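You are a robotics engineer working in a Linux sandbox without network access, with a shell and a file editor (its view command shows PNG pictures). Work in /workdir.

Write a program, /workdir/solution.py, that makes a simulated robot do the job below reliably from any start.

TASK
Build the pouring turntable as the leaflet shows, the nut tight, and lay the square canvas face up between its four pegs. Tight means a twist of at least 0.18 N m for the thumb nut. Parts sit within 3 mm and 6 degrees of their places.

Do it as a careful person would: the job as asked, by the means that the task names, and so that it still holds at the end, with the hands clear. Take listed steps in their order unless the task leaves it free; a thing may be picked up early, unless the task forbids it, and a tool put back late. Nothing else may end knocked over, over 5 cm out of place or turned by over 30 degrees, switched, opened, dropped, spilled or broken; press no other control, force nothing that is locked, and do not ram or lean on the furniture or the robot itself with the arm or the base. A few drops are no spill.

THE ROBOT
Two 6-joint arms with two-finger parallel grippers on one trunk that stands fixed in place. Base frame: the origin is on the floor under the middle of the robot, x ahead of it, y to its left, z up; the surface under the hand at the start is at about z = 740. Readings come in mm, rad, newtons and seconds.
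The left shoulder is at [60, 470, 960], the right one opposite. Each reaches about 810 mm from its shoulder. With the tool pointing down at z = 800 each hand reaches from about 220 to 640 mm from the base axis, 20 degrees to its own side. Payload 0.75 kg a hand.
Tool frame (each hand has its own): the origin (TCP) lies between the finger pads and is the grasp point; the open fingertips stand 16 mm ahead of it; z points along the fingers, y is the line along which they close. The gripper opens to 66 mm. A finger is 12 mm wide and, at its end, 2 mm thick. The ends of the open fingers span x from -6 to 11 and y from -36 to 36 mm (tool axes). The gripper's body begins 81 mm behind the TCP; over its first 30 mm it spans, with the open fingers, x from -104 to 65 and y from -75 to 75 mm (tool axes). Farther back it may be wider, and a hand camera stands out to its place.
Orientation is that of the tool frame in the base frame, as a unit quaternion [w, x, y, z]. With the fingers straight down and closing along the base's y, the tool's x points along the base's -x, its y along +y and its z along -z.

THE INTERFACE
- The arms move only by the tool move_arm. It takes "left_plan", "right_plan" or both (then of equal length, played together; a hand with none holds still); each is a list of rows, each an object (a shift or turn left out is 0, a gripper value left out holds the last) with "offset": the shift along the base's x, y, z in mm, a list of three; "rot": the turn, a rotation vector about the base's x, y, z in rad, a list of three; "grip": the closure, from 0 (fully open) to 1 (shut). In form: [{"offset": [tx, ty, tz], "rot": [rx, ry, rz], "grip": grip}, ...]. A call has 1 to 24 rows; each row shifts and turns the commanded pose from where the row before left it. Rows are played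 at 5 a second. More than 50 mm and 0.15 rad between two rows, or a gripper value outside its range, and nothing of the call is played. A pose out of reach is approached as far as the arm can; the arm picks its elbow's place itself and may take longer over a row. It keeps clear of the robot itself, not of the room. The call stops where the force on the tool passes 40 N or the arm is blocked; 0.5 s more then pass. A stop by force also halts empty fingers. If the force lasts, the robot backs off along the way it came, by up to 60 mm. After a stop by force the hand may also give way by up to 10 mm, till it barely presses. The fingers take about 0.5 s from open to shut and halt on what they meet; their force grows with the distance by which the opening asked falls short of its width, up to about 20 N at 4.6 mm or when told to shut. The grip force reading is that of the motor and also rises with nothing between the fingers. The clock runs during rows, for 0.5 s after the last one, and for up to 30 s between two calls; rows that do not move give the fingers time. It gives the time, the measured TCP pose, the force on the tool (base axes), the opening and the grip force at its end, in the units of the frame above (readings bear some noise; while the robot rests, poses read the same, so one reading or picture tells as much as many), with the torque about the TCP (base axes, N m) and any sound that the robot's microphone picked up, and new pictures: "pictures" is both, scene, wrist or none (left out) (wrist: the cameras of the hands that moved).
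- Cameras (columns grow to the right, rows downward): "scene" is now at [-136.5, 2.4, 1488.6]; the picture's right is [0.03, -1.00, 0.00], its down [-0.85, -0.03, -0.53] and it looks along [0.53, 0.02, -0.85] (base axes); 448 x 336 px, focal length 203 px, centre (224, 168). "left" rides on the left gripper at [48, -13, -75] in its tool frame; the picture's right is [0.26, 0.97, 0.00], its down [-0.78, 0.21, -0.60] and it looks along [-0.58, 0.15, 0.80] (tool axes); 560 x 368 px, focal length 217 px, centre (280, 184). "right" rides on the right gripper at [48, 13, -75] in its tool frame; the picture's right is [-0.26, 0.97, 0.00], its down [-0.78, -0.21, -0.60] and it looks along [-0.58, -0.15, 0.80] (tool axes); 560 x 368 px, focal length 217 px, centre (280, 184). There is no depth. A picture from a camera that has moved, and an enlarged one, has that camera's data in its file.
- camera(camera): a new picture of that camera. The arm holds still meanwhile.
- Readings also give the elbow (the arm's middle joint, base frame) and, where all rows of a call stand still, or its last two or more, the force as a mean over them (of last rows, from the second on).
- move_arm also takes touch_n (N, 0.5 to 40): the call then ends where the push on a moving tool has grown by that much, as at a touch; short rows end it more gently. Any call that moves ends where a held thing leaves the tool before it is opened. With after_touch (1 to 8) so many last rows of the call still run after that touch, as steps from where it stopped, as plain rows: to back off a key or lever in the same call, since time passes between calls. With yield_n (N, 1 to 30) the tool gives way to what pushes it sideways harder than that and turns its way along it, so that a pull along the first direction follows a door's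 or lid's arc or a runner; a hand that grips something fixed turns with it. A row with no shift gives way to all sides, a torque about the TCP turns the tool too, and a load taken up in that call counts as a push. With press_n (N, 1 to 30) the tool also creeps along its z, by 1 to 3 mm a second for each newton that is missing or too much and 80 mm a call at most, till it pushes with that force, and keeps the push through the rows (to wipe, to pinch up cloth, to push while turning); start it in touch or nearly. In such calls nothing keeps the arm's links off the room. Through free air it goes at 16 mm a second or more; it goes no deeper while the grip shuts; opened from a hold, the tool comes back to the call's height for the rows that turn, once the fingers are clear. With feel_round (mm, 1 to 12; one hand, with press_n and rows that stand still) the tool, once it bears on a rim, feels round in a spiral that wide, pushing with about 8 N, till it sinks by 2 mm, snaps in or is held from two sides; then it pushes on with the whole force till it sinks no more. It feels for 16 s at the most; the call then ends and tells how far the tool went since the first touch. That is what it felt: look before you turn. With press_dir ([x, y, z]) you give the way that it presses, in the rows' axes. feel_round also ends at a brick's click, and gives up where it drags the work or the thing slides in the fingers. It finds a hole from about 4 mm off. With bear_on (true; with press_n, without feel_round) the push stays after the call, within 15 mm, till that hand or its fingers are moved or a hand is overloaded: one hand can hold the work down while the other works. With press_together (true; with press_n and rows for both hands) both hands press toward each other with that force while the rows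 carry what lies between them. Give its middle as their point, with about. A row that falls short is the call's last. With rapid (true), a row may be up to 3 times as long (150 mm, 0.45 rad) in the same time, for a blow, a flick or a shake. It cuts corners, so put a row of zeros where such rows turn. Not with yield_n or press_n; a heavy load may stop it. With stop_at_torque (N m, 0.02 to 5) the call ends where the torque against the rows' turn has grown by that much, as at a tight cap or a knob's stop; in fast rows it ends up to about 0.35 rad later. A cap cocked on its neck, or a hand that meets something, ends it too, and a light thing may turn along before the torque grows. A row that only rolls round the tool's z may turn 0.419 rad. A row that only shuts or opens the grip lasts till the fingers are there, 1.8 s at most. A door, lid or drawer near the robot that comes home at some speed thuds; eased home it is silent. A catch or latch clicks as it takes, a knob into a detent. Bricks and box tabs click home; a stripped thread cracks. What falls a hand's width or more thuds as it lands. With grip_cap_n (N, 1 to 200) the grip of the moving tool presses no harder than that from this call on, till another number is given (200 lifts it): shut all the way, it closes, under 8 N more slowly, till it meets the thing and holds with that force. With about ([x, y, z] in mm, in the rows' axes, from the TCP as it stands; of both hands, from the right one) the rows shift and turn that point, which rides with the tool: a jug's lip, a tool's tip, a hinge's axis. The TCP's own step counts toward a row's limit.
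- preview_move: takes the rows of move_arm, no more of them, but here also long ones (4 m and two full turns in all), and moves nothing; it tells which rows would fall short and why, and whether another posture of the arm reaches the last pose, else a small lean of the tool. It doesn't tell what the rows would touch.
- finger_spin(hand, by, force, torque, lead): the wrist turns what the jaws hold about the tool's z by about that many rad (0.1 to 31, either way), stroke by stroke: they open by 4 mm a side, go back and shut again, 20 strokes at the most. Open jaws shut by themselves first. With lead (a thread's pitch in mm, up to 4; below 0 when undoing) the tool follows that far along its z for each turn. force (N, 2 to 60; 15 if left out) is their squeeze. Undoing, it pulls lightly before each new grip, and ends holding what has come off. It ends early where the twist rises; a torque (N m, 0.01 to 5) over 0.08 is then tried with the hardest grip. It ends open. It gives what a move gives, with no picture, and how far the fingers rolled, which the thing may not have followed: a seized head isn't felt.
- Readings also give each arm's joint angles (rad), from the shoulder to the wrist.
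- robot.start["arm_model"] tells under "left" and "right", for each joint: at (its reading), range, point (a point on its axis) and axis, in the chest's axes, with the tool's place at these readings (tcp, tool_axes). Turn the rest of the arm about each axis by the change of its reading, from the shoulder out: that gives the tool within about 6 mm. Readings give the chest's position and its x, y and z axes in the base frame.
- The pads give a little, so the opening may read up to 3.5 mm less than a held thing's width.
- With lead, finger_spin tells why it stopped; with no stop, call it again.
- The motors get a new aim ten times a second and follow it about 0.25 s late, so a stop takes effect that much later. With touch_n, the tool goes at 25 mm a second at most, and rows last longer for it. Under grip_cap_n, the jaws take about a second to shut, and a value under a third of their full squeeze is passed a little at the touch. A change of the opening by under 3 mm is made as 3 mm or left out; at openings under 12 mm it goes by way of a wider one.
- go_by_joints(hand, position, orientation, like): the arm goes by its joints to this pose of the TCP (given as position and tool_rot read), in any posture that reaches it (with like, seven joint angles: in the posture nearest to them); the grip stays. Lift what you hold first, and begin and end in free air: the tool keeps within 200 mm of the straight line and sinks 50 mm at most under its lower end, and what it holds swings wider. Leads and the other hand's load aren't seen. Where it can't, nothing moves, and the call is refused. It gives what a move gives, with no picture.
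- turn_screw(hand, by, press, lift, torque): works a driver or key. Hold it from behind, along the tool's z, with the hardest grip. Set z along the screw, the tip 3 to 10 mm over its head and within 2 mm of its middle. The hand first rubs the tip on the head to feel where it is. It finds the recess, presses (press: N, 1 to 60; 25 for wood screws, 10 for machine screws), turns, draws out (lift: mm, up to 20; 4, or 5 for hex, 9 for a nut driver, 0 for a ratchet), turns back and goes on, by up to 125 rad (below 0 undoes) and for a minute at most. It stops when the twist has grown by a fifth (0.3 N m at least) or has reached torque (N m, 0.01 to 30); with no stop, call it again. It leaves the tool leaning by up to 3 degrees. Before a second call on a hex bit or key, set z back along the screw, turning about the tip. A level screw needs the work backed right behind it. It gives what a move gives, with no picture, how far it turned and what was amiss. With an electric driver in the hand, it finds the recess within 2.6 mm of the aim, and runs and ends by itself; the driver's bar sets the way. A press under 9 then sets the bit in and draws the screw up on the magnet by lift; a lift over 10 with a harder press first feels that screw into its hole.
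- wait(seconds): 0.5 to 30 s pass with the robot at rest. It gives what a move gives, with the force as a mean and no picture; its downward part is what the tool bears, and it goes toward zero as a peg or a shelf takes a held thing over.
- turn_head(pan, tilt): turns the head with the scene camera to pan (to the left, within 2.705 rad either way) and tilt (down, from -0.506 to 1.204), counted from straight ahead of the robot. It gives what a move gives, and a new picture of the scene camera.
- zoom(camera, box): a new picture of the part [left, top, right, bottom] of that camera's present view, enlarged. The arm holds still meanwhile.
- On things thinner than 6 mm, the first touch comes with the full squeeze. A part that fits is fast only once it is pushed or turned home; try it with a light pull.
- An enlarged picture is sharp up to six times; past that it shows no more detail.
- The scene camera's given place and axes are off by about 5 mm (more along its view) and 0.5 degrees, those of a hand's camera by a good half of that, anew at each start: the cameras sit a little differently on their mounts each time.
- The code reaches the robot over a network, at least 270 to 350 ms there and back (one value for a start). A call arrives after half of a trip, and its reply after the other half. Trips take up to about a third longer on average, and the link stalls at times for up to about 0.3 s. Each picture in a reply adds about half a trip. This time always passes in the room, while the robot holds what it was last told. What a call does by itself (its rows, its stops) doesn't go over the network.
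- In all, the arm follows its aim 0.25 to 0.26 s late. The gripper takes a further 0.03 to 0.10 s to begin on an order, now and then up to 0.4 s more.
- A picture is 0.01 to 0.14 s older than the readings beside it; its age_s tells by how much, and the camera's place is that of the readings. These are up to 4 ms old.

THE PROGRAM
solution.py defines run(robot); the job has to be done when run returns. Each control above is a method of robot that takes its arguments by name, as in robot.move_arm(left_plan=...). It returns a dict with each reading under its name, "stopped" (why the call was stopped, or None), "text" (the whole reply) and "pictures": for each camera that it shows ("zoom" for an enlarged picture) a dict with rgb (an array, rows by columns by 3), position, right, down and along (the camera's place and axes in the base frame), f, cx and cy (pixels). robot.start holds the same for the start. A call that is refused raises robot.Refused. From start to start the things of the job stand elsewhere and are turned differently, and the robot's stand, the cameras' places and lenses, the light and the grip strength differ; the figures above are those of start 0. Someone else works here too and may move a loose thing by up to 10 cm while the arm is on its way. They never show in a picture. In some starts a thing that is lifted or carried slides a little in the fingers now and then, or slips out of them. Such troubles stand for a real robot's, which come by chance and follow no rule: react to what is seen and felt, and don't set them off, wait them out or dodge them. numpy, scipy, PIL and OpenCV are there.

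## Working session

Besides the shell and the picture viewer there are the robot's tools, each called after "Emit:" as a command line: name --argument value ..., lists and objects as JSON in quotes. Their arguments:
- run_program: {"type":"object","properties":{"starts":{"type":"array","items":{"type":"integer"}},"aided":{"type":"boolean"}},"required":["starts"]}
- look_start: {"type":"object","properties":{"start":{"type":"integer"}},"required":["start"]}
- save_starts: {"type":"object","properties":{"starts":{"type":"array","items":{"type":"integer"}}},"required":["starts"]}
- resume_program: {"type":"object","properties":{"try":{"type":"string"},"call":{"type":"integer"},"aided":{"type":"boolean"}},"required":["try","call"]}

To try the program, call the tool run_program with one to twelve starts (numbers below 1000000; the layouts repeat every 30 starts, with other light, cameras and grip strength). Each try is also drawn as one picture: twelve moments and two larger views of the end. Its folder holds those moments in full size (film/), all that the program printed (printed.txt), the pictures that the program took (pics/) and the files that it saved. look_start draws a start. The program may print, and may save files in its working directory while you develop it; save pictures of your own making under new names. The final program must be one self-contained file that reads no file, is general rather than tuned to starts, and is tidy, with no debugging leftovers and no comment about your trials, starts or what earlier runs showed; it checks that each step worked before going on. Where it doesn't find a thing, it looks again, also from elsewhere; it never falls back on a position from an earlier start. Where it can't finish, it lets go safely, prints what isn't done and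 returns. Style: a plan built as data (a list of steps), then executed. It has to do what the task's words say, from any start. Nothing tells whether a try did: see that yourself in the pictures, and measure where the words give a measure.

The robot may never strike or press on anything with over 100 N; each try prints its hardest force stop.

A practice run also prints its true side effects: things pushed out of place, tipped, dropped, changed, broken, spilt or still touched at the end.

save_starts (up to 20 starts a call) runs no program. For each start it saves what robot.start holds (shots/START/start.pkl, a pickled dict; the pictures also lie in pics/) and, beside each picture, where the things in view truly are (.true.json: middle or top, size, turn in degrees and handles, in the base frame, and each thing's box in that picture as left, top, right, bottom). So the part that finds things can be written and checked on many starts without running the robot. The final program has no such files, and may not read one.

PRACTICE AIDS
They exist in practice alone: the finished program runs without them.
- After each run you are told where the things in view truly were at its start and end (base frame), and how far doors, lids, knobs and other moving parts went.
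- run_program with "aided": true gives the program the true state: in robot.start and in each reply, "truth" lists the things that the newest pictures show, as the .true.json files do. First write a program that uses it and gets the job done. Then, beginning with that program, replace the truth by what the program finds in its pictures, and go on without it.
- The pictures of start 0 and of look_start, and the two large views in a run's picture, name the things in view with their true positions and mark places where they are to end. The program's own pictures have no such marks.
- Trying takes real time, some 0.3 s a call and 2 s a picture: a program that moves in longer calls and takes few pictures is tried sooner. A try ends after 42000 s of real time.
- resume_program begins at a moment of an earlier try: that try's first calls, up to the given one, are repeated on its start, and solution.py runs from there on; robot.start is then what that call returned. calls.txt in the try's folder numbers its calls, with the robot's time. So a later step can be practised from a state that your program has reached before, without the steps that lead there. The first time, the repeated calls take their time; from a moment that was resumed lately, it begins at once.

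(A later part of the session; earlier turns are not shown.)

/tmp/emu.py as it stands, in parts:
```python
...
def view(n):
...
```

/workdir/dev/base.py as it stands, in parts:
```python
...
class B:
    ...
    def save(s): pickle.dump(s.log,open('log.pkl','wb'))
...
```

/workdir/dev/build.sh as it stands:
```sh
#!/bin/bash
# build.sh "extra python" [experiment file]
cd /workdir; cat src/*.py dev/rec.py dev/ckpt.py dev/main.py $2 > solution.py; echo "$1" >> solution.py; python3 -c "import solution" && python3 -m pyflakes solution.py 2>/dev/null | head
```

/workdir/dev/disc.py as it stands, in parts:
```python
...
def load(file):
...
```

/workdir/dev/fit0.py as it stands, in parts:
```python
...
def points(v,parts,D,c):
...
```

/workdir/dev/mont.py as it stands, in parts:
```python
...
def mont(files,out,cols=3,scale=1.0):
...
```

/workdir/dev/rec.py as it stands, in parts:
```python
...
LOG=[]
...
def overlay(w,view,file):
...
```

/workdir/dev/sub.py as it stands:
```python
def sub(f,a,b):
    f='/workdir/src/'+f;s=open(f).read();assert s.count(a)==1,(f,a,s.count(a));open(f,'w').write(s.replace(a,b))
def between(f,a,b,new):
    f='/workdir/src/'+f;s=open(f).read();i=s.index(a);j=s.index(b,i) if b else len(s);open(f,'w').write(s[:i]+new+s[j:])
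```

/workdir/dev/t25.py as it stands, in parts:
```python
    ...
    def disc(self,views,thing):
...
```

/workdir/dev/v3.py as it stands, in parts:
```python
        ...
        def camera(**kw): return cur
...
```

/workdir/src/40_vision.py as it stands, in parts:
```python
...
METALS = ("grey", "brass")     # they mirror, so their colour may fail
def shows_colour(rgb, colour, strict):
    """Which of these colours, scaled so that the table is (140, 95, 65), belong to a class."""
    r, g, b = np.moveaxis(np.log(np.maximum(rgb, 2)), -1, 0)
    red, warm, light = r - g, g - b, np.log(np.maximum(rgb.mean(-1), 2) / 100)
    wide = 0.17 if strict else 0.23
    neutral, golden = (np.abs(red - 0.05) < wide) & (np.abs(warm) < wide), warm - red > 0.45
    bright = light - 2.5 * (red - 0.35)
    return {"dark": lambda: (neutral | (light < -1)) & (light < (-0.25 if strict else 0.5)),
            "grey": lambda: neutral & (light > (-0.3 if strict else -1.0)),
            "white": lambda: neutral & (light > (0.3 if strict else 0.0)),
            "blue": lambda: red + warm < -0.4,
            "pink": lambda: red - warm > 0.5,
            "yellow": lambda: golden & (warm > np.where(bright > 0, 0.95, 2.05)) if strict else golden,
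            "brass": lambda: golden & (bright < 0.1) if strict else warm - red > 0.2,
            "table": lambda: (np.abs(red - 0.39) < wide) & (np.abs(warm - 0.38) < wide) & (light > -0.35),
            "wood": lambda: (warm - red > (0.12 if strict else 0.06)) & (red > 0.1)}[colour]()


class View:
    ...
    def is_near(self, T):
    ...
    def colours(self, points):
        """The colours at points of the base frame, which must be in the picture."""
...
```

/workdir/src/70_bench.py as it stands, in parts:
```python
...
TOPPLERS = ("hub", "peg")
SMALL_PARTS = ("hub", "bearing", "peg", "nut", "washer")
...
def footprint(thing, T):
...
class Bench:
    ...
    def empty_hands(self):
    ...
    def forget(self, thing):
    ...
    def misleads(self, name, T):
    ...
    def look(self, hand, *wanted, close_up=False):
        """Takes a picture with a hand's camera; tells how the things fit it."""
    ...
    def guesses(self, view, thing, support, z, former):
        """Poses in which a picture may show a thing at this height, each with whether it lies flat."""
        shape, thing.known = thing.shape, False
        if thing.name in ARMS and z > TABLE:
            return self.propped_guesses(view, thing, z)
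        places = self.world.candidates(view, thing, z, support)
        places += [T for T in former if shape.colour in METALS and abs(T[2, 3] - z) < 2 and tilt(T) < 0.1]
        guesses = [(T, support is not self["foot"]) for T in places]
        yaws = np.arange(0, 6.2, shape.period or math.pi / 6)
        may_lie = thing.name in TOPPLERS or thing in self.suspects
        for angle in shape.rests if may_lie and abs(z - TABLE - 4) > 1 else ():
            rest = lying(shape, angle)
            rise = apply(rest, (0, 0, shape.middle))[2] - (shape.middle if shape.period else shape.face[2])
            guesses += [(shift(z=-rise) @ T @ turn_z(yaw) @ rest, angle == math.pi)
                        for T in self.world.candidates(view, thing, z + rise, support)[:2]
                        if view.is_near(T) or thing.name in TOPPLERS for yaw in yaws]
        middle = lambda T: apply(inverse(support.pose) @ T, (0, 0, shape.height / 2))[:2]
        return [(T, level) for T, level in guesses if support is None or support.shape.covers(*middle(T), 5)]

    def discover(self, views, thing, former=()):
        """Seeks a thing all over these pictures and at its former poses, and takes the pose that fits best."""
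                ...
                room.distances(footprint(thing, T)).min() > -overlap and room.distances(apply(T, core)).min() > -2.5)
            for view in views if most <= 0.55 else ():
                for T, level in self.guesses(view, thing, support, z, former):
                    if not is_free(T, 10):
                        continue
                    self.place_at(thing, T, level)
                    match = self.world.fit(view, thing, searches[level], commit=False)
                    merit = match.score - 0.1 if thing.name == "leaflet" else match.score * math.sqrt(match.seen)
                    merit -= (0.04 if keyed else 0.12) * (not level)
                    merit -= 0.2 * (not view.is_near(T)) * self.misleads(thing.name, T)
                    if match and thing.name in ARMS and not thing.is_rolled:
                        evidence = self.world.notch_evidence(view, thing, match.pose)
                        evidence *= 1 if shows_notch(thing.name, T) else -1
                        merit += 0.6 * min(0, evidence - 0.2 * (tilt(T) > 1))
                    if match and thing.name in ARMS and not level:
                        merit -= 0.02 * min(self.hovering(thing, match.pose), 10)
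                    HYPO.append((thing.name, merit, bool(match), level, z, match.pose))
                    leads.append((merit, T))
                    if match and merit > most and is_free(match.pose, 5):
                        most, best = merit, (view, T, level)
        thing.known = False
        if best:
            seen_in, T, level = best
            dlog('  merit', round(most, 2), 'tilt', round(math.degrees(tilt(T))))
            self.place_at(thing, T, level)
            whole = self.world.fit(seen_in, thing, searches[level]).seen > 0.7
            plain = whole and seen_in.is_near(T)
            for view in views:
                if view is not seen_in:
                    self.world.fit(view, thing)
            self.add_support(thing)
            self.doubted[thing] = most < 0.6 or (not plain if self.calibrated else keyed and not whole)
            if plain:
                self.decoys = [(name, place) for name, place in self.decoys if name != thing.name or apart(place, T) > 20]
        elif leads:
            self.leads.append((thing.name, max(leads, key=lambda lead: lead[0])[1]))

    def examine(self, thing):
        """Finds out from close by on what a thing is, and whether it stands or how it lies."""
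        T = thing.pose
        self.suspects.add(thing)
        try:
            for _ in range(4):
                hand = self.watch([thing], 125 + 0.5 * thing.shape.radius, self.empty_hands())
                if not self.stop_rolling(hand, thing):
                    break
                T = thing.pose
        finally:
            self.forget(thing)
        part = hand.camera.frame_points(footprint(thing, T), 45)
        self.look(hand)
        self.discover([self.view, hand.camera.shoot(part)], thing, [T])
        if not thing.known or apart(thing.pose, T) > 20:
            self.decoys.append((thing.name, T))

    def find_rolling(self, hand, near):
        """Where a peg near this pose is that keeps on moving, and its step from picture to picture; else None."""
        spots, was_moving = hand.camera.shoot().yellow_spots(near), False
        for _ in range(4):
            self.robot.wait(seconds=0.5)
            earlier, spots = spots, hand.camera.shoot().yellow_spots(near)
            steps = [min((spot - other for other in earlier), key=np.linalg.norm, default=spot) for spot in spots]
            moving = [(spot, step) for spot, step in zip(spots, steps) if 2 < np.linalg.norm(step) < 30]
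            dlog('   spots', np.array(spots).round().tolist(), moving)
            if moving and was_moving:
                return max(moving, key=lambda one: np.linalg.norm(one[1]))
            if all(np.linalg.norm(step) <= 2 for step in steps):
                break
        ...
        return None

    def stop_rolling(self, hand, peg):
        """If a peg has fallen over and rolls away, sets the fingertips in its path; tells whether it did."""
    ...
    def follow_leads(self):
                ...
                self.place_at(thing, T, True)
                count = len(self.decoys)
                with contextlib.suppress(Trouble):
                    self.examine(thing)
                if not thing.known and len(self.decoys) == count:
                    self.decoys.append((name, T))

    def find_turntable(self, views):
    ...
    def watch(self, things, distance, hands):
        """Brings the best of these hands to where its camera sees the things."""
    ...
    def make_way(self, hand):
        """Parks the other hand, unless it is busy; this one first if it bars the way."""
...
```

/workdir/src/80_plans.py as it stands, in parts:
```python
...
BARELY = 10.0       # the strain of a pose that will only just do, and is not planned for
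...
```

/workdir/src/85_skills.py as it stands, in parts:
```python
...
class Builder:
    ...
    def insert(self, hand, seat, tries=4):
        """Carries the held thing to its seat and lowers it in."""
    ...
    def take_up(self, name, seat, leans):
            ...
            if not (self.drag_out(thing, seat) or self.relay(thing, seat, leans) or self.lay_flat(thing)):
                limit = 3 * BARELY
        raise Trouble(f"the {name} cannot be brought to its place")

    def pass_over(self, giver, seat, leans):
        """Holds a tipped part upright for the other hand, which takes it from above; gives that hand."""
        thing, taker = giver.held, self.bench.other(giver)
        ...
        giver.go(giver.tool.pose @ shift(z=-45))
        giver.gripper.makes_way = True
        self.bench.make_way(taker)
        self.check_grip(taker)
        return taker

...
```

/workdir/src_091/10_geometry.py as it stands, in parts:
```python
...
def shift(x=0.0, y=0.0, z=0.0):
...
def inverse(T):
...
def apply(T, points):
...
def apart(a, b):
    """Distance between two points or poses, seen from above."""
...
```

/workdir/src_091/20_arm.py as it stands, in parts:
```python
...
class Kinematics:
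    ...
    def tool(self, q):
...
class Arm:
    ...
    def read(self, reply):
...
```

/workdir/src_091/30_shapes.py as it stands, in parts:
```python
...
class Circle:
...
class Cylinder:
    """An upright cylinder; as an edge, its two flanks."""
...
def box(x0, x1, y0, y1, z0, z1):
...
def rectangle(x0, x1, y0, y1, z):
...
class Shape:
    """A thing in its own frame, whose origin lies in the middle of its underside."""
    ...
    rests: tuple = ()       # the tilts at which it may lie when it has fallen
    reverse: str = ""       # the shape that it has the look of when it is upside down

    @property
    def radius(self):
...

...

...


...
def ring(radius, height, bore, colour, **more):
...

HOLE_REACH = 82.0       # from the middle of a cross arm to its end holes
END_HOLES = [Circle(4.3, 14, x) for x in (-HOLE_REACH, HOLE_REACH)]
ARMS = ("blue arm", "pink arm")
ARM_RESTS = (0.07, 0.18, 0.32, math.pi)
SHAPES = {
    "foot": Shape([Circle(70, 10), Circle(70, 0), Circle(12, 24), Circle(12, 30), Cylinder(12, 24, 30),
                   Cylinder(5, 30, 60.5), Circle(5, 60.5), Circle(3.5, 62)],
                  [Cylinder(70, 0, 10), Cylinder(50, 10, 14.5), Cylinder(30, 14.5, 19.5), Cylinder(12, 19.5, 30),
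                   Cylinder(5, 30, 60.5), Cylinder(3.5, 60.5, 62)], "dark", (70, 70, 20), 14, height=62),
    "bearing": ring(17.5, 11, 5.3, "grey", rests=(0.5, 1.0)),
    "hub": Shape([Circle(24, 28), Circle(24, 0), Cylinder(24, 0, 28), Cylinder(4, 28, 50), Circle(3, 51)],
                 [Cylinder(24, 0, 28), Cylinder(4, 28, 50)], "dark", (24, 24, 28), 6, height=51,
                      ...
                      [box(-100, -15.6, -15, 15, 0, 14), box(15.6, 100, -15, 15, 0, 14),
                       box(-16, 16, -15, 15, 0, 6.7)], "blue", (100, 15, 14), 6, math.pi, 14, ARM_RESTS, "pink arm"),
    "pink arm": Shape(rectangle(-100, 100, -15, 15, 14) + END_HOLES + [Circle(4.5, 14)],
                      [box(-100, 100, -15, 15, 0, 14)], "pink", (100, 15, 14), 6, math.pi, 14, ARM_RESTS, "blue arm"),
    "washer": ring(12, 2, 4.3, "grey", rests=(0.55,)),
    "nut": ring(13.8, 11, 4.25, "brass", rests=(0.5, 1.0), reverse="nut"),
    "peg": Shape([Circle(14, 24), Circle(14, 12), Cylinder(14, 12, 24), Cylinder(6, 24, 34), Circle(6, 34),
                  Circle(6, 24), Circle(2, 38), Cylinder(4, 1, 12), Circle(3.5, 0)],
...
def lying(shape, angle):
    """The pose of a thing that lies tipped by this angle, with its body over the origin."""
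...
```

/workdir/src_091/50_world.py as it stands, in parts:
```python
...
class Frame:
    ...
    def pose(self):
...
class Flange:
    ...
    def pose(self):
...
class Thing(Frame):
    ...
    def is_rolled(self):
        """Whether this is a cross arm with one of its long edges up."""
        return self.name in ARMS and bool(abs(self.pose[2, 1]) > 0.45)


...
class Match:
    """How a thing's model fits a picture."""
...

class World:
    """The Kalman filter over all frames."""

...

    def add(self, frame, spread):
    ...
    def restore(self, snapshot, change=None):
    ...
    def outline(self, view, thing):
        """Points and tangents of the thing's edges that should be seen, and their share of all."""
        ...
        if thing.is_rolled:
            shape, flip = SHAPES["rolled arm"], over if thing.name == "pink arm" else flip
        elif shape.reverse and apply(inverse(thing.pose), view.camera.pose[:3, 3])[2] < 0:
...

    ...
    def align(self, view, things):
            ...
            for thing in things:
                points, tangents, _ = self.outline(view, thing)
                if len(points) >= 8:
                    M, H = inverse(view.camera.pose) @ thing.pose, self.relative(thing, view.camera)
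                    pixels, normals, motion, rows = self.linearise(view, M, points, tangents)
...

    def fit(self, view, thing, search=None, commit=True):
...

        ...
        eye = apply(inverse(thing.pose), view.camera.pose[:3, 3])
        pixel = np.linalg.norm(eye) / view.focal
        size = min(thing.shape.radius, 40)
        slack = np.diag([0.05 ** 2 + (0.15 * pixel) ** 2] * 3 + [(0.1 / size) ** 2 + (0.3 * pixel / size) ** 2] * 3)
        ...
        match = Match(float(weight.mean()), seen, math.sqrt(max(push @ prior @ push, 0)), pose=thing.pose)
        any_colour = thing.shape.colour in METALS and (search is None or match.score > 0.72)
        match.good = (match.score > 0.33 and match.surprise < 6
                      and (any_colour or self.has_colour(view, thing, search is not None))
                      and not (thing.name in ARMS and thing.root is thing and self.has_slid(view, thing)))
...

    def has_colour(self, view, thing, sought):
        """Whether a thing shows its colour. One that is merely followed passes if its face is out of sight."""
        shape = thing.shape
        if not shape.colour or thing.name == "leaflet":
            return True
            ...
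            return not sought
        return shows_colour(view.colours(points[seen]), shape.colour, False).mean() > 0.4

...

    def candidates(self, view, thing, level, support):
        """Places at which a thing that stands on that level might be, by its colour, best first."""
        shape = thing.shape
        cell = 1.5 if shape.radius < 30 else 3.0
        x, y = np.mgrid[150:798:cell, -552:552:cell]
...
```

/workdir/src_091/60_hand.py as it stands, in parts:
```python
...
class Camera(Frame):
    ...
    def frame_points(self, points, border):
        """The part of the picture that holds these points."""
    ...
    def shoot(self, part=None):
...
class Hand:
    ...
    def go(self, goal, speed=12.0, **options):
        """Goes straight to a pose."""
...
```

View /tmp/m.png

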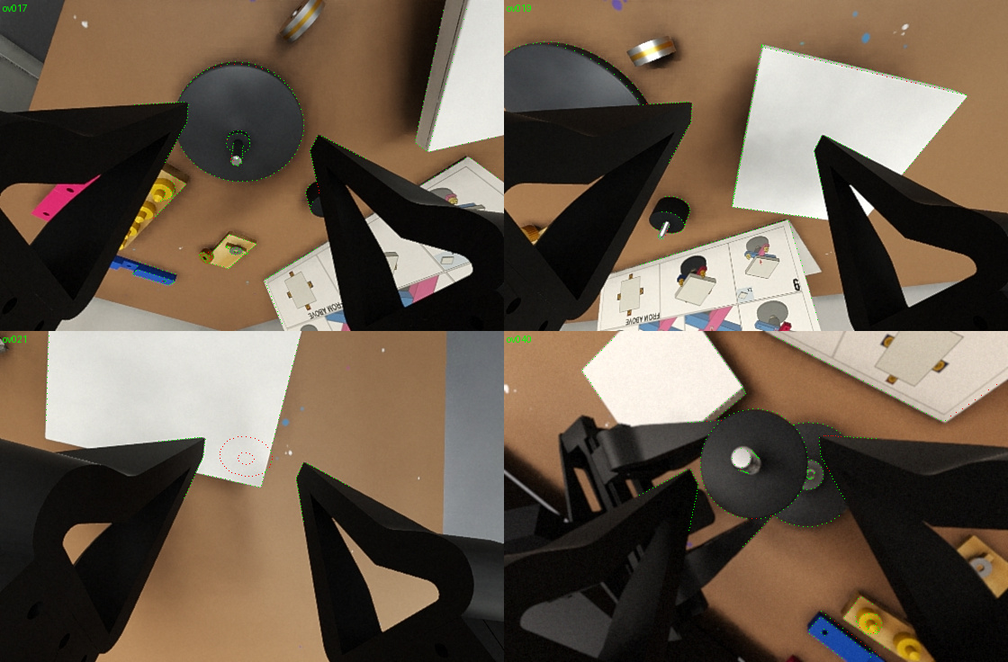

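```bash
cd /workdir && grep -n "def rise" -A10 src/60_hand.py; grep -n "is_rolled" src/*.py | cut -c1-170; ls runs/094_start20/disc_*.pkl runs/094_start15/disc_*.pkl | sed 's/runs.094_start//' | tr '\n' ' '; python3 - <<'E'
from PIL import Image
im=Image.open('/workdir/runs/094_start20/ov019.jpg').crop((120,20,220,100)).resize((600,480),Image.BICUBIC);im.save('/tmp/m.png')
E
```

```text
142:    def rise(self, height, way=UP):
143-        self.go(pose(t=height * way) @ self.tool.pose)
144-
145-    def withdraw(self):
146-        """Takes a hand that is down among the things out: up with a load, else back along its fingers."""
147-        T = self.tool.pose
148-        if T[2, 3] < TABLE + 150:
149-            goal = shift(z=45) @ T if self.held else backed_off(T) if T[2, 2] > -0.6 else T @ shift(z=-50)
150-            self.nudge(goal[:3, 3] - T[:3, 3])
151-
152-    def nudge(self, move, turn=(0, 0, 0), speed=8.0):
src/50_world.py:65:    def is_rolled(self):
src/50_world.py:166:        if thing.is_rolled:
src/50_world.py:304:        points = apply(thing.pose, np.c_[x, y, 0 * x + (shape.middle if thing.is_rolled else shape.face[2])][on_face])
src/50_world.py:305:        seen = self.in_sight(view, points, [thing] * thing.is_rolled)
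src/50_world.py:315:        near_face = 7 if arm.is_rolled else 14 * (eye[2] > 7)
src/70_bench.py:276:                    if match and thing.name in ARMS and not thing.is_rolled:
15/disc_0052_8.pkl 15/disc_0056_8.pkl 15/disc_0068_8.pkl 15/disc_0073_8.pkl 15/disc_0085_8.pkl 15/disc_0102_8.pkl 15/disc_0106_8.pkl 15/disc_0111_8.pkl 15/disc_0117_8.pkl 15/disc_0130_8.pkl 20/disc_0048_8.pkl 20/disc_0052_8.pkl 20/disc_0055_8.pkl 20/disc_0060_8.pkl 20/disc_0068_8.pkl 20/disc_0072_8.pkl 20/disc_0076_8.pkl 20/disc_0081_8.pkl 20/disc_0089_8.pkl 20/disc_0093_8.pkl 20/disc_0098_8.pkl 20/disc_0109_8.pkl 20/disc_0117_8.pkl 20/disc_0121_8.pkl 20/disc_0127_8.pkl 20/disc_0140_8.pkl 20/disc_0144_8.pkl 20/disc_0156_8.pkl 20/disc_0160_8.pkl 
```

View /tmp/m.png

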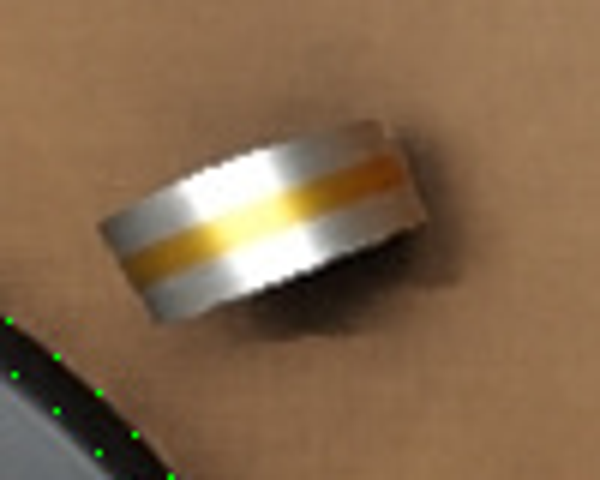

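```bash
cd /workdir && python3 - <<'E'
exec(open('/workdir/dev/sub.py').read())
sub('30_shapes.py','''    reverse: str = ""       # the shape that it has the look of when it is upside down
''','''    reverse: str = ""       # the shape that it has the look of when it is upside down
    on_edge: str = ""       # and when it stands on its edge
''')
sub('30_shapes.py','''

HOLE_REACH = 82.0 ''','''

def ring_on_edge(radius, height, bore, *seams):
    """The look of a ring that stands on its rim."""
    circles = [Circle(radius, z) for z in (0, *seams, height)] + [Circle(bore, z) for z in (0, height)]
    return Shape(circles + [Cylinder(radius, 0, height)], [Cylinder(radius, 0, height)], "metal", (9, 9, height))


HOLE_REACH = 82.0 ''')
sub('30_shapes.py','''    "bearing": ring(17.5, 11, 5.3, "grey", rests=(0.5, 1.0)),
''','''    "bearing": ring(17.5, 11, 5.3, "grey", rests=(0.5, 1.0, 1.57), on_edge="rolled bearing"),
    "rolled bearing": ring_on_edge(17.5, 11, 5.3, 3.7, 7.3),
''')
sub('30_shapes.py','''    "nut": ring(13.8, 11, 4.25, "brass", rests=(0.5, 1.0), reverse="nut"),
''','''    "nut": ring(13.8, 11, 4.25, "brass", rests=(0.5, 1.0, 1.57), reverse="nut", on_edge="rolled nut"),
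    "rolled nut": ring_on_edge(13.8, 11, 4.25),
''')
sub('30_shapes.py','''box(-16, 16, -15, 15, 0, 6.7)], "blue", (100, 15, 14), 6, math.pi, 14, ARM_RESTS, "pink arm"),''','''box(-16, 16, -15, 15, 0, 6.7)],
                      "blue", (100, 15, 14), 6, math.pi, 14, ARM_RESTS, "pink arm", "rolled arm"),''')
sub('30_shapes.py','''    "pink arm": Shape(rectangle(-100, 100, -15, 15, 14) + END_HOLES + [Circle(4.5, 14)],
                      [box(-100, 100, -15, 15, 0, 14)], "pink", (100, 15, 14), 6, math.pi, 14, ARM_RESTS, "blue arm"),''','''    "pink arm": Shape(rectangle(-100, 100, -15, 15, 14) + END_HOLES + [Circle(4.5, 14)], [box(-100, 100, -15, 15, 0, 14)],
                      "pink", (100, 15, 14), 6, math.pi, 14, ARM_RESTS, "blue arm", "rolled arm"),''')
sub('40_vision.py','''            "table": lambda''','''            "metal": lambda: shows_colour(rgb, "grey", strict) | golden,
            "table": lambda''')
sub('50_world.py','''        """Whether this is a cross arm with one of its long edges up."""
        return self.name in ARMS and bool(abs(self.pose[2, 1]) > 0.45)''','''        """Whether this is a cross arm with one of its long edges up, or a ring on its rim."""
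        _, across, up = np.abs(self.pose[2, :3])
        return bool(self.shape.on_edge and (across > 0.45 if self.shape.period else up < 0.35))''')
sub('50_world.py','SHAPES["rolled arm"], over if','SHAPES[shape.on_edge], over if')
sub('50_world.py','''                points, tangents, _ = self.outline(view, thing)
                if len(points) < 12:
                    self.restore(before)''','''                points, tangents, still_seen = self.outline(view, thing)
                seen = seen if search is None else min(seen, still_seen)
                if len(points) < 12:
                    self.restore(before)''')
sub('50_world.py','''        shape = thing.shape
        if not shape.colour or thing.name == "leaflet":''','''        shape = SHAPES[thing.shape.on_edge] if thing.is_rolled and thing.name not in ARMS else thing.shape
        if not shape.colour or thing.name == "leaflet":''')
sub('50_world.py','''    def candidates(self, view, thing, level, support):
        """Places at which a thing that stands on that level might be, by its colour, best first."""
        shape = thing.shape
''','''    def candidates(self, view, thing, level, support, on_edge=False):
        """Places at which a thing that stands on that level might be, by its colour, best first."""
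        shape = SHAPES[thing.shape.on_edge] if on_edge else thing.shape
''')
sub('70_bench.py','''            rest = lying(shape, angle)
''','''            rest, on_edge = lying(shape, angle), bool(shape.on_edge) and angle == 1.57
''')
sub('70_bench.py','''self.world.candidates(view, thing, z + rise, support)[:2]
                        if view.is_near(T) or thing.name in TOPPLERS for yaw in yaws]''','''self.world.candidates(view, thing, z + rise, support, on_edge)[:2]
                        if view.is_near(T) or thing.name in TOPPLERS or on_edge for yaw in yaws]''')
sub('85_skills.py','''        giver.gripper.makes_way = True
        self.bench.make_way(taker)''','''        giver.gripper.makes_way = True
        taker.go(shift(0, 110 * taker.sign, 30) @ taker.tool.pose)
        self.bench.make_way(taker)''')
E
sed -n 125,141p src/60_hand.py; dev/build.sh "" ; W=150 timeout 570 python3 dev/disc.py 'runs/094_start20/disc_00[4-8]*.pkl' 'runs/094_start15/disc_00*.pkl' 2>&1 | cut -c1-250
```

```text
    def follow(self, path, speed=35.0, gap=None, **options):
        """Goes through these joint angles, and makes sure that nothing stopped it."""
        if gap is not None:
            self.set_gap(gap)
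        stopped = self.arm.drive(path, speed, **options)
        if stopped:
            raise Trouble(f"the {self.side} hand was stopped: {stopped}")

    def go(self, goal, speed=12.0, **options):
        """Goes straight to a pose."""
        step = step_between(self.tool.pose, goal)
        count = math.ceil(max(np.linalg.norm(step[:3]) / 20, np.linalg.norm(step[3:]) / 0.1, 1))
        path = [self.joints_toward(stepped(self.tool.pose, n / count * step), 30) for n in range(1, count + 1)]
        if any(q is None for q in path):
            raise Trouble(f"the {self.side} hand does not reach there")
        self.follow(path, speed, **options)

094_start15/disc_0052_8 s 13s merit 0.44 tilt 0 D  bearing [688. 285. 740.] (220.3,97.6,-10.5) (0, 0):0.44 (0, 2):0.33 (15, 0):0.05! (15, 2):0.06! (57, 0):0.23! (57, 2):0.32 | bearing:[468, 187, 756] y-156 t90
094_start15/disc_0056_8 l 10s    bearing None  (0, 0):0.37 (0, 1):0.32 (0, 2):0.22! | 
094_start15/disc_0068_8 l 9s merit 0.51 tilt 57 D  bearing [699. 283. 756.]  (0, 0):0.26! (0, 1):0.26 (0, 2):0.51 | 
094_start15/disc_0073_8 l 7s    bearing None  (0, 0):0.38 (0, 1):0.33 (0, 2):0.32 | 
094_start15/disc_0085_8 l 9s    bearing None  (0, 0):0.40 (0, 2):0.18 (0, 1):0.25 | 
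094_start20/disc_0048_8 s 13s    bearing None  (0, 2):0.33 (15, 0):0.04! (15, 2):0.06! (57, 0):0.33! (57, 2):0.13! | bearing:[390, 151, 756] y-88 t90
094_start20/disc_0052_8 l 9s    bearing None  (0, 0):0.29! (0, 2):0.38 (0, 1):0.21! (15, 0):0.02! (15, 2):0.19! (15, 1):0.00! (57, 0):0.20! | bearing:[390, 151, 756] y-88 t90
094_start20/disc_0055_8 l 2s merit 0.62 tilt 90   bearing [397. 151. 758.] (1.7,-0.1,1.8) (0, 2):0.62 (0, 0):0.14! | bearing:[390, 151, 756] y-88 t90
094_start20/disc_0060_8 l 10s    bearing None  (0, 0):0.13! (57, 0):0.17! (57, 1):0.10! (57, 2):0.16! | bearing:[390, 151, 756] y-88 t90
094_start20/disc_0068_8 s 13s    bearing None  (0, 2):0.33 (15, 2):0.07! (15, 0):0.08! (57, 0):0.33 (57, 2):0.13! | bearing:[390, 151, 756] y-88 t90
094_start20/disc_0072_8 l 10s    bearing None  (0, 2):0.24 (57, 0):0.25! (57, 1):0.08! (57, 2):0.28 | bearing:[390, 151, 756] y-88 t90
094_start20/disc_0076_8 l 8s merit 0.8 tilt 29   bearing [437. 239. 806.] (43.5,89.8,54.1) (57, 0):0.17! (57, 1):0.80 (57, 2):0.33 | bearing:[390, 151, 756] y-88 t90
094_start20/disc_0081_8 l 1s merit 0.56 tilt 90 D  bearing [397. 151. 757.] (1.3,0.0,1.2) (0, 0):0.29! (0, 2):0.56 | bearing:[390, 151, 756] y-88 t90
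094_start20/disc_0089_8 s 10s    bearing None  (0, 2):0.32 (15, 2):0.09! (15, 0):0.12! (57, 0):0.24! (57, 2):0.13! | bearing:[390, 151, 756] y-88 t90
```

```bash
cd /workdir && python3 - <<'E'
exec(open('/workdir/dev/sub.py').read())
sub('50_world.py','''        pixel = np.linalg.norm(eye) / view.focal
''','''        edgewise = abs(eye[2] - thing.shape.height) < 0.3 * np.linalg.norm(eye) and not thing.is_rolled
        if edgewise and search is not None and thing.shape.colour in METALS and not thing.shape.period:
            return Match()      # its circles would fit any straight edge
        pixel = np.linalg.norm(eye) / view.focal
''')
sub('70_bench.py','''self.misleads(thing.name, T)
                    if match and thing.name in ARMS and not thing.is_rolled''','''self.misleads(thing.name, T)
                    merit -= 0.12 * (T[0, 3] > 670 and thing.name in SMALL_PARTS)       # the leaflet pictures them
                    if match and thing.name in ARMS and not thing.is_rolled''')
sub('70_bench.py','''        elif leads:
            self.leads.append((thing.name, max(leads, key=lambda lead: lead[0])[1]))
''','''        elif leads:
            first, *others = (T for _, T in sorted(leads, key=lambda lead: -lead[0]))
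            second = [T for T in others if apart(T, first) > 80 and len(views) > 2][:1]
            self.leads += [(thing.name, T) for T in [first, *second]]
''')
between('70_bench.py','''        self.suspects.add(thing)
        try:
            for _ in range(4):''','''    def find_rolling''','''        self.suspects.add(thing)
        try:
            for _ in range(4):
                hand = self.watch([thing], 125 + 0.5 * thing.shape.radius, self.empty_hands())
                if not self.stop_rolling(hand, thing):
                    break
                T = thing.pose
        except Trouble:
            self.decoys.append((thing.name, T))
            raise
        finally:
            self.forget(thing)
        part = hand.camera.frame_points(footprint(thing, T), 45)
        self.look(hand)
        self.discover([self.view, hand.camera.shoot(part)], thing, [T])
        if not thing.known or apart(thing.pose, T) > 20:
            self.decoys.append((thing.name, T))

''')
sub('70_bench.py','''                count = len(self.decoys)
                with contextlib.suppress(Trouble):
                    self.examine(thing)
                if not thing.known and len(self.decoys) == count:
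                    self.decoys.append((name, T))
''','''                with contextlib.suppress(Trouble):
                    self.examine(thing)
''')
sub('85_skills.py','''                limit = 3 * BARELY
        raise Trouble''','''                limit = 3 * BARELY
        if self.bench.doubted.get(thing):
            self.bench.decoys.append((name, thing.pose))
            self.bench.forget(thing)
        raise Trouble''')
E
dev/build.sh "" ; W=150 timeout 570 python3 dev/disc.py 'runs/094_start20/disc_00[57][56]*.pkl' 'runs/094_start15/disc_005*.pkl' 2>&1 | cut -c1-250; ls runs/094_start20/state_* runs/094_start15/state_* runs/094_start14/state_* | sed 's/runs.094_start//' | tr '\n' ' '; grep -n "INJECT" -B1 runs/094_start20/log.txt | head -3 | cut -c1-100; sed -n 38,48p runs/094_start20/calls.txt | cut -c1-120
```

```text
094_start15/disc_0052_8 s 13s    bearing None  (0, 0):0.32 (0, 2):0.33 (15, 0):0.05! (15, 2):0.06! (57, 0):0.23! (57, 2):0.32 | bearing:[468, 187, 756] y-156 t90
094_start15/disc_0056_8 l 9s    bearing None  (0, 0):0.25 (0, 1):0.13 (0, 2):0.10! | 
094_start20/disc_0055_8 l 3s merit 0.62 tilt 90   bearing [397. 151. 758.] (1.7,-0.1,1.8) (0, 2):0.62 (0, 0):0.14! | bearing:[390, 151, 756] y-88 t90
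094_start20/disc_0076_8 l 7s merit 0.8 tilt 29   bearing [437. 239. 806.] (43.5,89.8,54.1) (57, 0):0.17! (57, 1):0.80 (57, 2):0.33 | bearing:[390, 151, 756] y-88 t90
14/state_0_0.pkl 14/state_117_2.pkl 14/state_181_2.pkl 14/state_223_3.pkl 14/state_24_1.pkl 14/state_258_4.pkl 14/state_286_4.pkl 14/state_329_5.pkl 14/state_369_5.pkl 14/state_410_6.pkl 14/state_433_6.pkl 14/state_45_1.pkl 14/state_477_7.pkl 14/state_506_7.pkl 14/state_89_2.pkl 15/state_0_0.pkl 15/state_113_1.pkl 15/state_126_1.pkl 15/state_141_1.pkl 15/state_24_1.pkl 15/state_52_1.pkl 15/state_64_1.pkl 15/state_81_1.pkl 15/state_95_1.pkl 20/state_0_0.pkl 20/state_106_1.pkl 20/state_122_1.pkl 20/state_136_1.pkl 20/state_152_1.pkl 20/state_24_1.pkl 20/state_56_1.pkl 20/state_77_1.pkl 20/state_94_1.pkl 49-   left [0.18 0.59 1.57]
50:INJECT bearing 18 [388. 105. 848.]
38 85.9 s move_arm
39 90.7 s move_arm
40 92.3 s move_arm
41 93.4 s move_arm
42 95.8 s move_arm
43 96.9 s move_arm
44 102.2 s move_arm
45 103.5 s turn_head
46 104.0 s zoom
47 104.5 s zoom
48 105.1 s zoom
```

```bash
cd /workdir && cat > dev/show.py <<'E'
"""show.py disc.pkl : overlay of what discover() finds"""
import sys;sys.path.insert(0,'/workdir/dev')
from disc import *
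b,views,thing,meta=load(sys.argv[1]);b.discover(views,thing,meta['former'])
print(S.LOG[-2:],[(round(b.world.outline(v,thing)[2],2),len(b.world.outline(v,thing)[0])) for v in views])
for i,v in enumerate(views): S.overlay(b.world,v,f'/tmp/o{i}.jpg')
import mont;mont.mont([f'/tmp/o{i}.jpg' for i in range(len(views))],'/tmp/m.png',2)
E
python3 dev/show.py runs/094_start20/disc_0076_8.pkl | cut -c1-300
```

```text
['  merit 0.8 tilt 29', '  discover bearing [437. 239. 806.] (43.5,89.8,54.1) (57, 0):0.17! (57, 1):0.80 (57, 2):0.33'] [(np.float64(1.0), 44), (np.float64(0.0), 0)]
```

View /tmp/m.png

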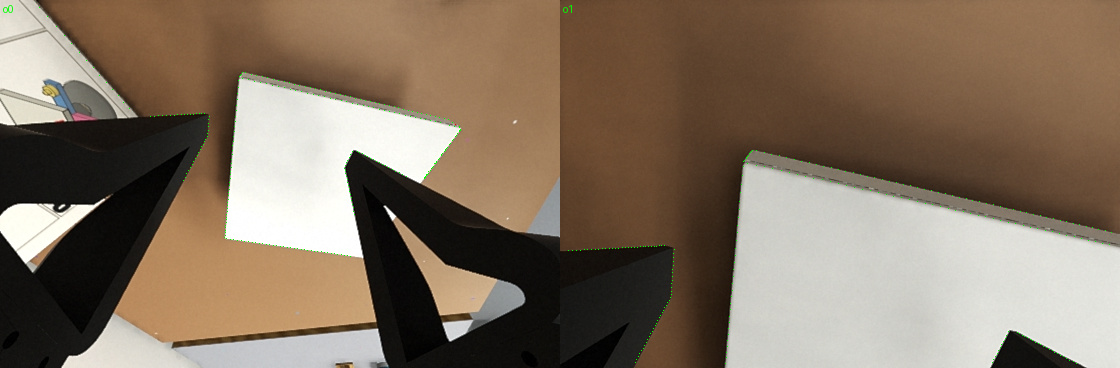

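```bash
cd /workdir && python3 - <<'E'
exec(open('/workdir/dev/sub.py').read())
between('50_world.py','''        edgewise = abs(eye[2]''','''        pixel = np.linalg.norm(eye)''','')
sub('50_world.py','''        any_colour = thing.shape.colour in METALS and (search is None or match.score > 0.72)
        match.good = (match.score > 0.33 and match.surprise < 6
''','''        any_colour = thing.shape.colour in METALS and (search is None or match.score > 0.72)
        match.good = (match.score > 0.33 and match.surprise < 6 and (search is None or not is_edgewise(view, thing))
''')
sub('50_world.py','''class World:
''','''def is_edgewise(view, thing):
    """Whether this is a ring that is seen so much from the side that its circles would fit any straight edge."""
    eye = apply(inverse(thing.pose), view.camera.pose[:3, 3]) - (0, 0, thing.shape.height)
    return thing.name in ("bearing", "washer", "nut") and not thing.is_rolled and abs(eye[2]) < 0.3 * np.linalg.norm(eye)


class World:
''')
E
dev/build.sh "" ; W=150 timeout 570 python3 dev/disc.py 'runs/094_start20/disc_00[57][56]*.pkl' 2>&1 | cut -c1-250; dev/build.sh "RESUME=('094_start20',56);UPTO=2;DUMP=('bearing',)"
```

```text
094_start20/disc_0055_8 l 2s merit 0.62 tilt 90   bearing [397. 151. 758.] (1.7,-0.1,1.8) (0, 2):0.62 (0, 0):0.14! | bearing:[390, 151, 756] y-88 t90
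094_start20/disc_0076_8 l 7s    bearing None  (57, 0):0.17! (57, 1):0.80! (57, 2):0.33 | bearing:[390, 151, 756] y-88 t90
```

Emit:
resume_program --try "094_start20" --call 56 --aided true

```text
start 20: the program ran to its end; ended at 375 s after 103 calls; force stops 0; side effects: none; picture: runs/095_start20/film.png
truly, at the start (base frame, mm): spindle foot middle [426.0, 43.0, 771.0], turned 96.0 degrees; thrust bearing middle [316.0, 211.0, 745.0], turned -129.0 degrees; turntable hub middle [577.0, 56.0, 765.0], turned -91.0 degrees; blue cross arm middle [477.0, -347.0, 747.0], turned -175.0 degrees; pink cross arm middle [323.0, -181.0, 747.0], turned -97.0 degrees; canvas peg middle [407.0, -80.0, 763.0], turned -87.0 degrees; canvas peg middle [411.0, -135.0, 763.0], turned -87.0 degrees; canvas peg middle [414.0, -190.0, 763.0], turned -87.0 degrees; canvas peg middle [417.0, -245.0, 763.0], turned -87.0 degrees; square blank canvas middle [508.0, 270.0, 788.0], turned -117.0 degrees; thumb nut middle [560.0, -191.0, 751.0], turned 17.0 degrees; peg block middle [412.0, -162.0, 748.0], turned -87.0 degrees; washer board middle [586.0, -158.0, 748.0], turned -76.0 degrees
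truly, at the end (base frame, mm): 
Trying to put the thrust bearing on the spindle: the bearing is not where it should be.
The turntable is built and the canvas lies on it.
cpu 60
```

```bash
cd /workdir && grep -v "slid\|scene:" runs/095_start20/log.txt | cut -c1-200 | head -50
```

```text
== put the thrust bearing on the spindle bearing
move bearing left 0.66 lean 0.3
#3 pic1 left: *bearing! 0.20/2.3(93.5,190.3,54.2)
#4 pic2 left: *bearing! 0.09/2.2(93.3,190.4,54.2)
  discover bearing None  (0, 0):0.12! (57, 0):0.17! (57, 1):0.10! (57, 2):0.14!
!! TROUBLE the bearing is not where it should be
== recover
  discover bearing None  (0, 2):0.31 (15, 2):0.09! (15, 0):0.08! (57, 0):0.32! (57, 2):0.13!
  lead bearing [482. 338. 800.]
#16 pic7 left: 
  discover bearing None  (0, 2):0.23! (57, 0):0.20! (57, 1):0.81! (57, 2):0.31
  lead bearing [519. 180. 797.]
#19 pic9 left: 
  discover bearing None  (0, 0):0.14! (57, 0):0.15! (57, 1):0.72! (57, 2):0.33
  lead bearing [ 566. -202.  757.]
#25 pic11 right: 
  discover bearing None  (0, 2):0.15! (8, 2):0.14!
  lead bearing [574. 300. 806.]
#31 pic13 left: 
  discover bearing None  (0, 0):0.15! (0, 2):0.02! (57, 0):0.15! (57, 1):0.08! (57, 2):0.29
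  lead bearing [448. 230. 812.]
#34 pic15 left: foot 0.59/0.9(1.3,-1.3,0.3)
  merit 0.43 tilt 90
  discover bearing [396. 145. 758.] (0.2,-5.9,2.1) (0, 0):0.24! (0, 2):0.52! (15, 2):0.01! (57, 0):0.20! (57, 1):0.81! (57, 2):0.37
== put the thrust bearing on the spindle bearing
#38 pic17 left: foot 0.56/1.7(1.2,-1.3,0.2)
  merit 0.41 tilt 90
  discover bearing [397. 151. 756.] (1.0,-0.5,0.4) (0, 2):0.45! (57, 0):0.10!
move bearing left 0.57 lean 1.57
#43 pic19 left: foot 0.51/1.8(1.2,-1.1,0.3), *bearing 0.68/0.2(1.1,-0.5,0.4)
#46 pic20 left: foot 0.51/1.2(1.2,-1.1,0.3), *bearing 0.58/0.5(1.1,-0.5,0.5)
   left [ 0.35 -0.55  0.44]
#52 pic21 left: foot 0.51/2.9(1.2,-1.0,0.3), *bearing 0.61/0.6(1.5,-1.1,-0.7)
pass [330.  90. 910.] [-1.42  0.63  1.94  1.75  1.5  -2.59] 3.71
#59 pic22 right: foot 0.62/0.5(1.5,-1.2,0.3), *bearing 0.82/2.6(0.9,1.0,-0.1)
#62 pic23 right: foot 0.62/0.9(1.5,-1.2,0.3), *bearing 0.84/1.4(0.7,0.5,0.5)
   left [0.03 0.93 0.39]
#79 pic24 right: hub! 0.00/0.0, *foot 0.55/1.4(1.5,-1.0,0.3), *bearing 0.84/1.3(1.6,0.1,0.6)
#81 pic25 right: *foot 0.47/3.7(1.5,-0.8,0.4), *bearing 0.84/0.2(1.6,-0.2,0.9)
   lower 2 | 31.5 e1.2 F2 | 30.7 e1.2 F1 | 29.8 e3.0 F5 | 25.6 e0.1 F3 | 22.8 e0.2 F3 | 19.8 e0.3 F6 | 11.6 e0.4 F3 | 7.8 e0.4 F3 | 2.5 e0.5 F3 | -0.0 e0.6 F3
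#98 pic26 right: *foot 0.74/2.8(1.5,-0.9,0.4), *bearing 0.79/3.1(1.7,-0.8,-0.1)
   miss [0.1  0.01 1.07]
#102 pic27 right: *foot 0.73/0.7
#103 pic28 right: foot 0.74/1.4, *bearing 0.86/0.5
   gauge bearing [0.86 0.86 0.86 0.83 0.   0.   0.   0.   0.   0.   0.   0.  ] [-0.   -0.01  0.01] 
```

```bash
cd /workdir && python3 - <<'E'
exec(open('/workdir/dev/sub.py').read())
sub('50_world.py','''        shape = SHAPES[thing.shape.on_edge] if thing.is_rolled and thing.name not in ARMS else thing.shape
''','''        shape = thing.shape
''')
sub('50_world.py','''        return shows_colour(view.colours(points[seen]), shape.colour, False).mean() > 0.4''','''        colour = "metal" if thing.is_rolled and shape.colour in METALS else shape.colour
        return shows_colour(view.colours(points[seen]), colour, False).mean() > 0.4''')
sub('50_world.py','''(search is None or match.score > 0.72)''','''(search is None or match.score > 0.72 - 0.17 * thing.is_rolled)''')
sub('70_bench.py','''(0.04 if keyed else 0.12) * (not level)''','''(0.04 if keyed or thing.is_rolled else 0.12) * (not level)''')
sub('70_bench.py','''leads.append((merit, T))''','''leads.append((min(merit, 0.4) + 0.1 * bool(match), T))''')
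E
dev/build.sh "" ; W=150 timeout 570 python3 dev/disc.py 'runs/095_start20/disc_00[13]*.pkl' 'runs/094_start15/disc_0052*.pkl'  'runs/094_start20/disc_00[458]*.pkl' 2>&1 | cut -c1-250; dev/build.sh "RESUME=('094_start14',117);UPTO=3;DUMP=('bearing',)"
```

```text
094_start15/disc_0052_8 s 17s merit 0.41 tilt 90 D  bearing [680. 299. 758.] (214.2,106.3,1.5) (0, 0):0.32 (0, 2):0.41 (15, 0):0.05! (15, 2):0.14! (57, 0):0.23! (57, 2):0.40 | bearing:[468, 187, 756] y-156 t90
094_start20/disc_0048_8 s 18s merit 0.41 tilt 90 D  bearing [ 559. -199.  757.] (164.8,-346.7,1.5) (0, 2):0.41 (15, 0):0.04! (15, 2):0.14! (57, 0):0.33! (57, 2):0.21! | bearing:[390, 151, 756] y-88 t90
094_start20/disc_0052_8 l 10s merit 0.46 tilt 90 D  bearing [386. 150. 757.] (1.2,-0.9,1.1) (0, 0):0.29! (0, 2):0.46 (0, 1):0.21! (15, 0):0.02! (15, 2):0.27! (15, 1):0.00! (57, 0):0.20! | bearing:[390, 151, 756] y-88 t90
094_start20/disc_0055_8 l 2s merit 0.7 tilt 90   bearing [397. 151. 758.] (1.7,-0.1,1.8) (0, 2):0.70 (0, 0):0.14! | bearing:[390, 151, 756] y-88 t90
094_start20/disc_0081_8 l 1s merit 0.64 tilt 90   bearing [397. 151. 757.] (1.3,0.0,1.2) (0, 0):0.29! (0, 2):0.64 | bearing:[390, 151, 756] y-88 t90
094_start20/disc_0089_8 s 14s    bearing None  (0, 2):0.40 (15, 2):0.17! (15, 0):0.12! (57, 0):0.24! (57, 2):0.21! | bearing:[390, 151, 756] y-88 t90
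095_start20/disc_0013_8 s 14s    bearing None  (0, 2):0.39 (15, 2):0.17! (15, 0):0.08! (57, 0):0.32! (57, 2):0.21! | bearing:[390, 151, 756] y-88 t90
095_start20/disc_0017_8 l 9s    bearing None  (0, 2):0.31 (57, 0):0.20! (57, 1):0.81! (57, 2):0.39 | bearing:[390, 151, 756] y-88 t90
095_start20/disc_0032_8 l 8s    bearing None  (0, 0):0.15! (0, 2):0.10! (57, 0):0.15! (57, 1):0.08! (57, 2):0.29 | bearing:[390, 151, 756] y-88 t90
095_start20/disc_0035_8 l 1s merit 0.6 tilt 90   bearing [385. 150. 757.] (0.2,-0.8,0.9) (0, 0):0.24! (0, 2):0.60 | bearing:[390, 151, 756] y-88 t90
095_start20/disc_0039_8 l 5s merit 0.53 tilt 90 D  bearing [ 559. -107.  757.] (166.7,-253.3,1.3) (0, 2):0.53 (57, 0):0.10! | bearing:[390, 151, 756] y-88 t90
```

Emit:
resume_program --try "094_start14" --call 117 --aided true

```text
start 14: the program ran to its end; ended at 309 s after 61 calls; force stops 0; side effects: none; picture: runs/096_start14/film.png
truly, at the start (base frame, mm): spindle foot middle [441.0, 53.0, 771.0], turned 162.0 degrees; thrust bearing middle [280.0, 253.0, 745.0], turned 10.0 degrees; turntable hub middle [219.0, 163.0, 765.0], turned 147.0 degrees; blue cross arm middle [280.0, -178.0, 747.0], turned -90.0 degrees; steel washer middle [468.0, -180.0, 757.0], turned -96.0 degrees; canvas peg middle [334.0, -122.0, 763.0], turned -87.0 degrees; canvas peg middle [337.0, -177.0, 763.0], turned -87.0 degrees; canvas peg middle [340.0, -232.0, 763.0], turned -87.0 degrees; canvas peg middle [308.0, -385.0, 759.0], turned -66.0 degrees; square blank canvas middle [433.0, 268.0, 788.0], turned -109.0 degrees; thumb nut middle [440.0, -233.0, 753.0], turned 63.0 degrees; peg block middle [339.0, -205.0, 748.0], turned -87.0 degrees; washer board middle [465.0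, -209.0, 748.0], turned -96.0 degrees; leaflet middle [667.0, 172.0, 873.0], turned -85.0 degrees
truly, at the end (base frame, mm): spindle foot middle [441.0, 53.0, 771.0], turned 162.0 degrees; turntable hub middle [442.0, 53.0, 806.0], turned -37.0 degrees; blue cross arm middle [280.0, -178.0, 747.0], turned -90.0 degrees; canvas peg middle [334.0, -122.0, 763.0], turned -87.0 degrees; canvas peg middle [337.0, -177.0, 763.0], turned -87.0 degrees; canvas peg middle [340.0, -232.0, 763.0], turned -87.0 degrees; canvas peg middle [308.0, -385.0, 759.0], turned -66.0 degrees; square blank canvas middle [433.0, 268.0, 788.0], turned -109.0 degrees; thumb nut middle [440.0, -233.0, 753.0], turned 63.0 degrees; canvas stand block middle [433.0, 268.0, 760.0], turned -109.0 degrees; leaflet middle [667.0, 172.0, 873.0], turned -85.0 degrees; washer board middle [465.0, -209.0, 748.0], turned -96.0 degrees; peg block middle [339.0, -205.0, 748.0], turned -87.0 degrees
The turntable is built and the canvas lies on it.
cpu 9
```

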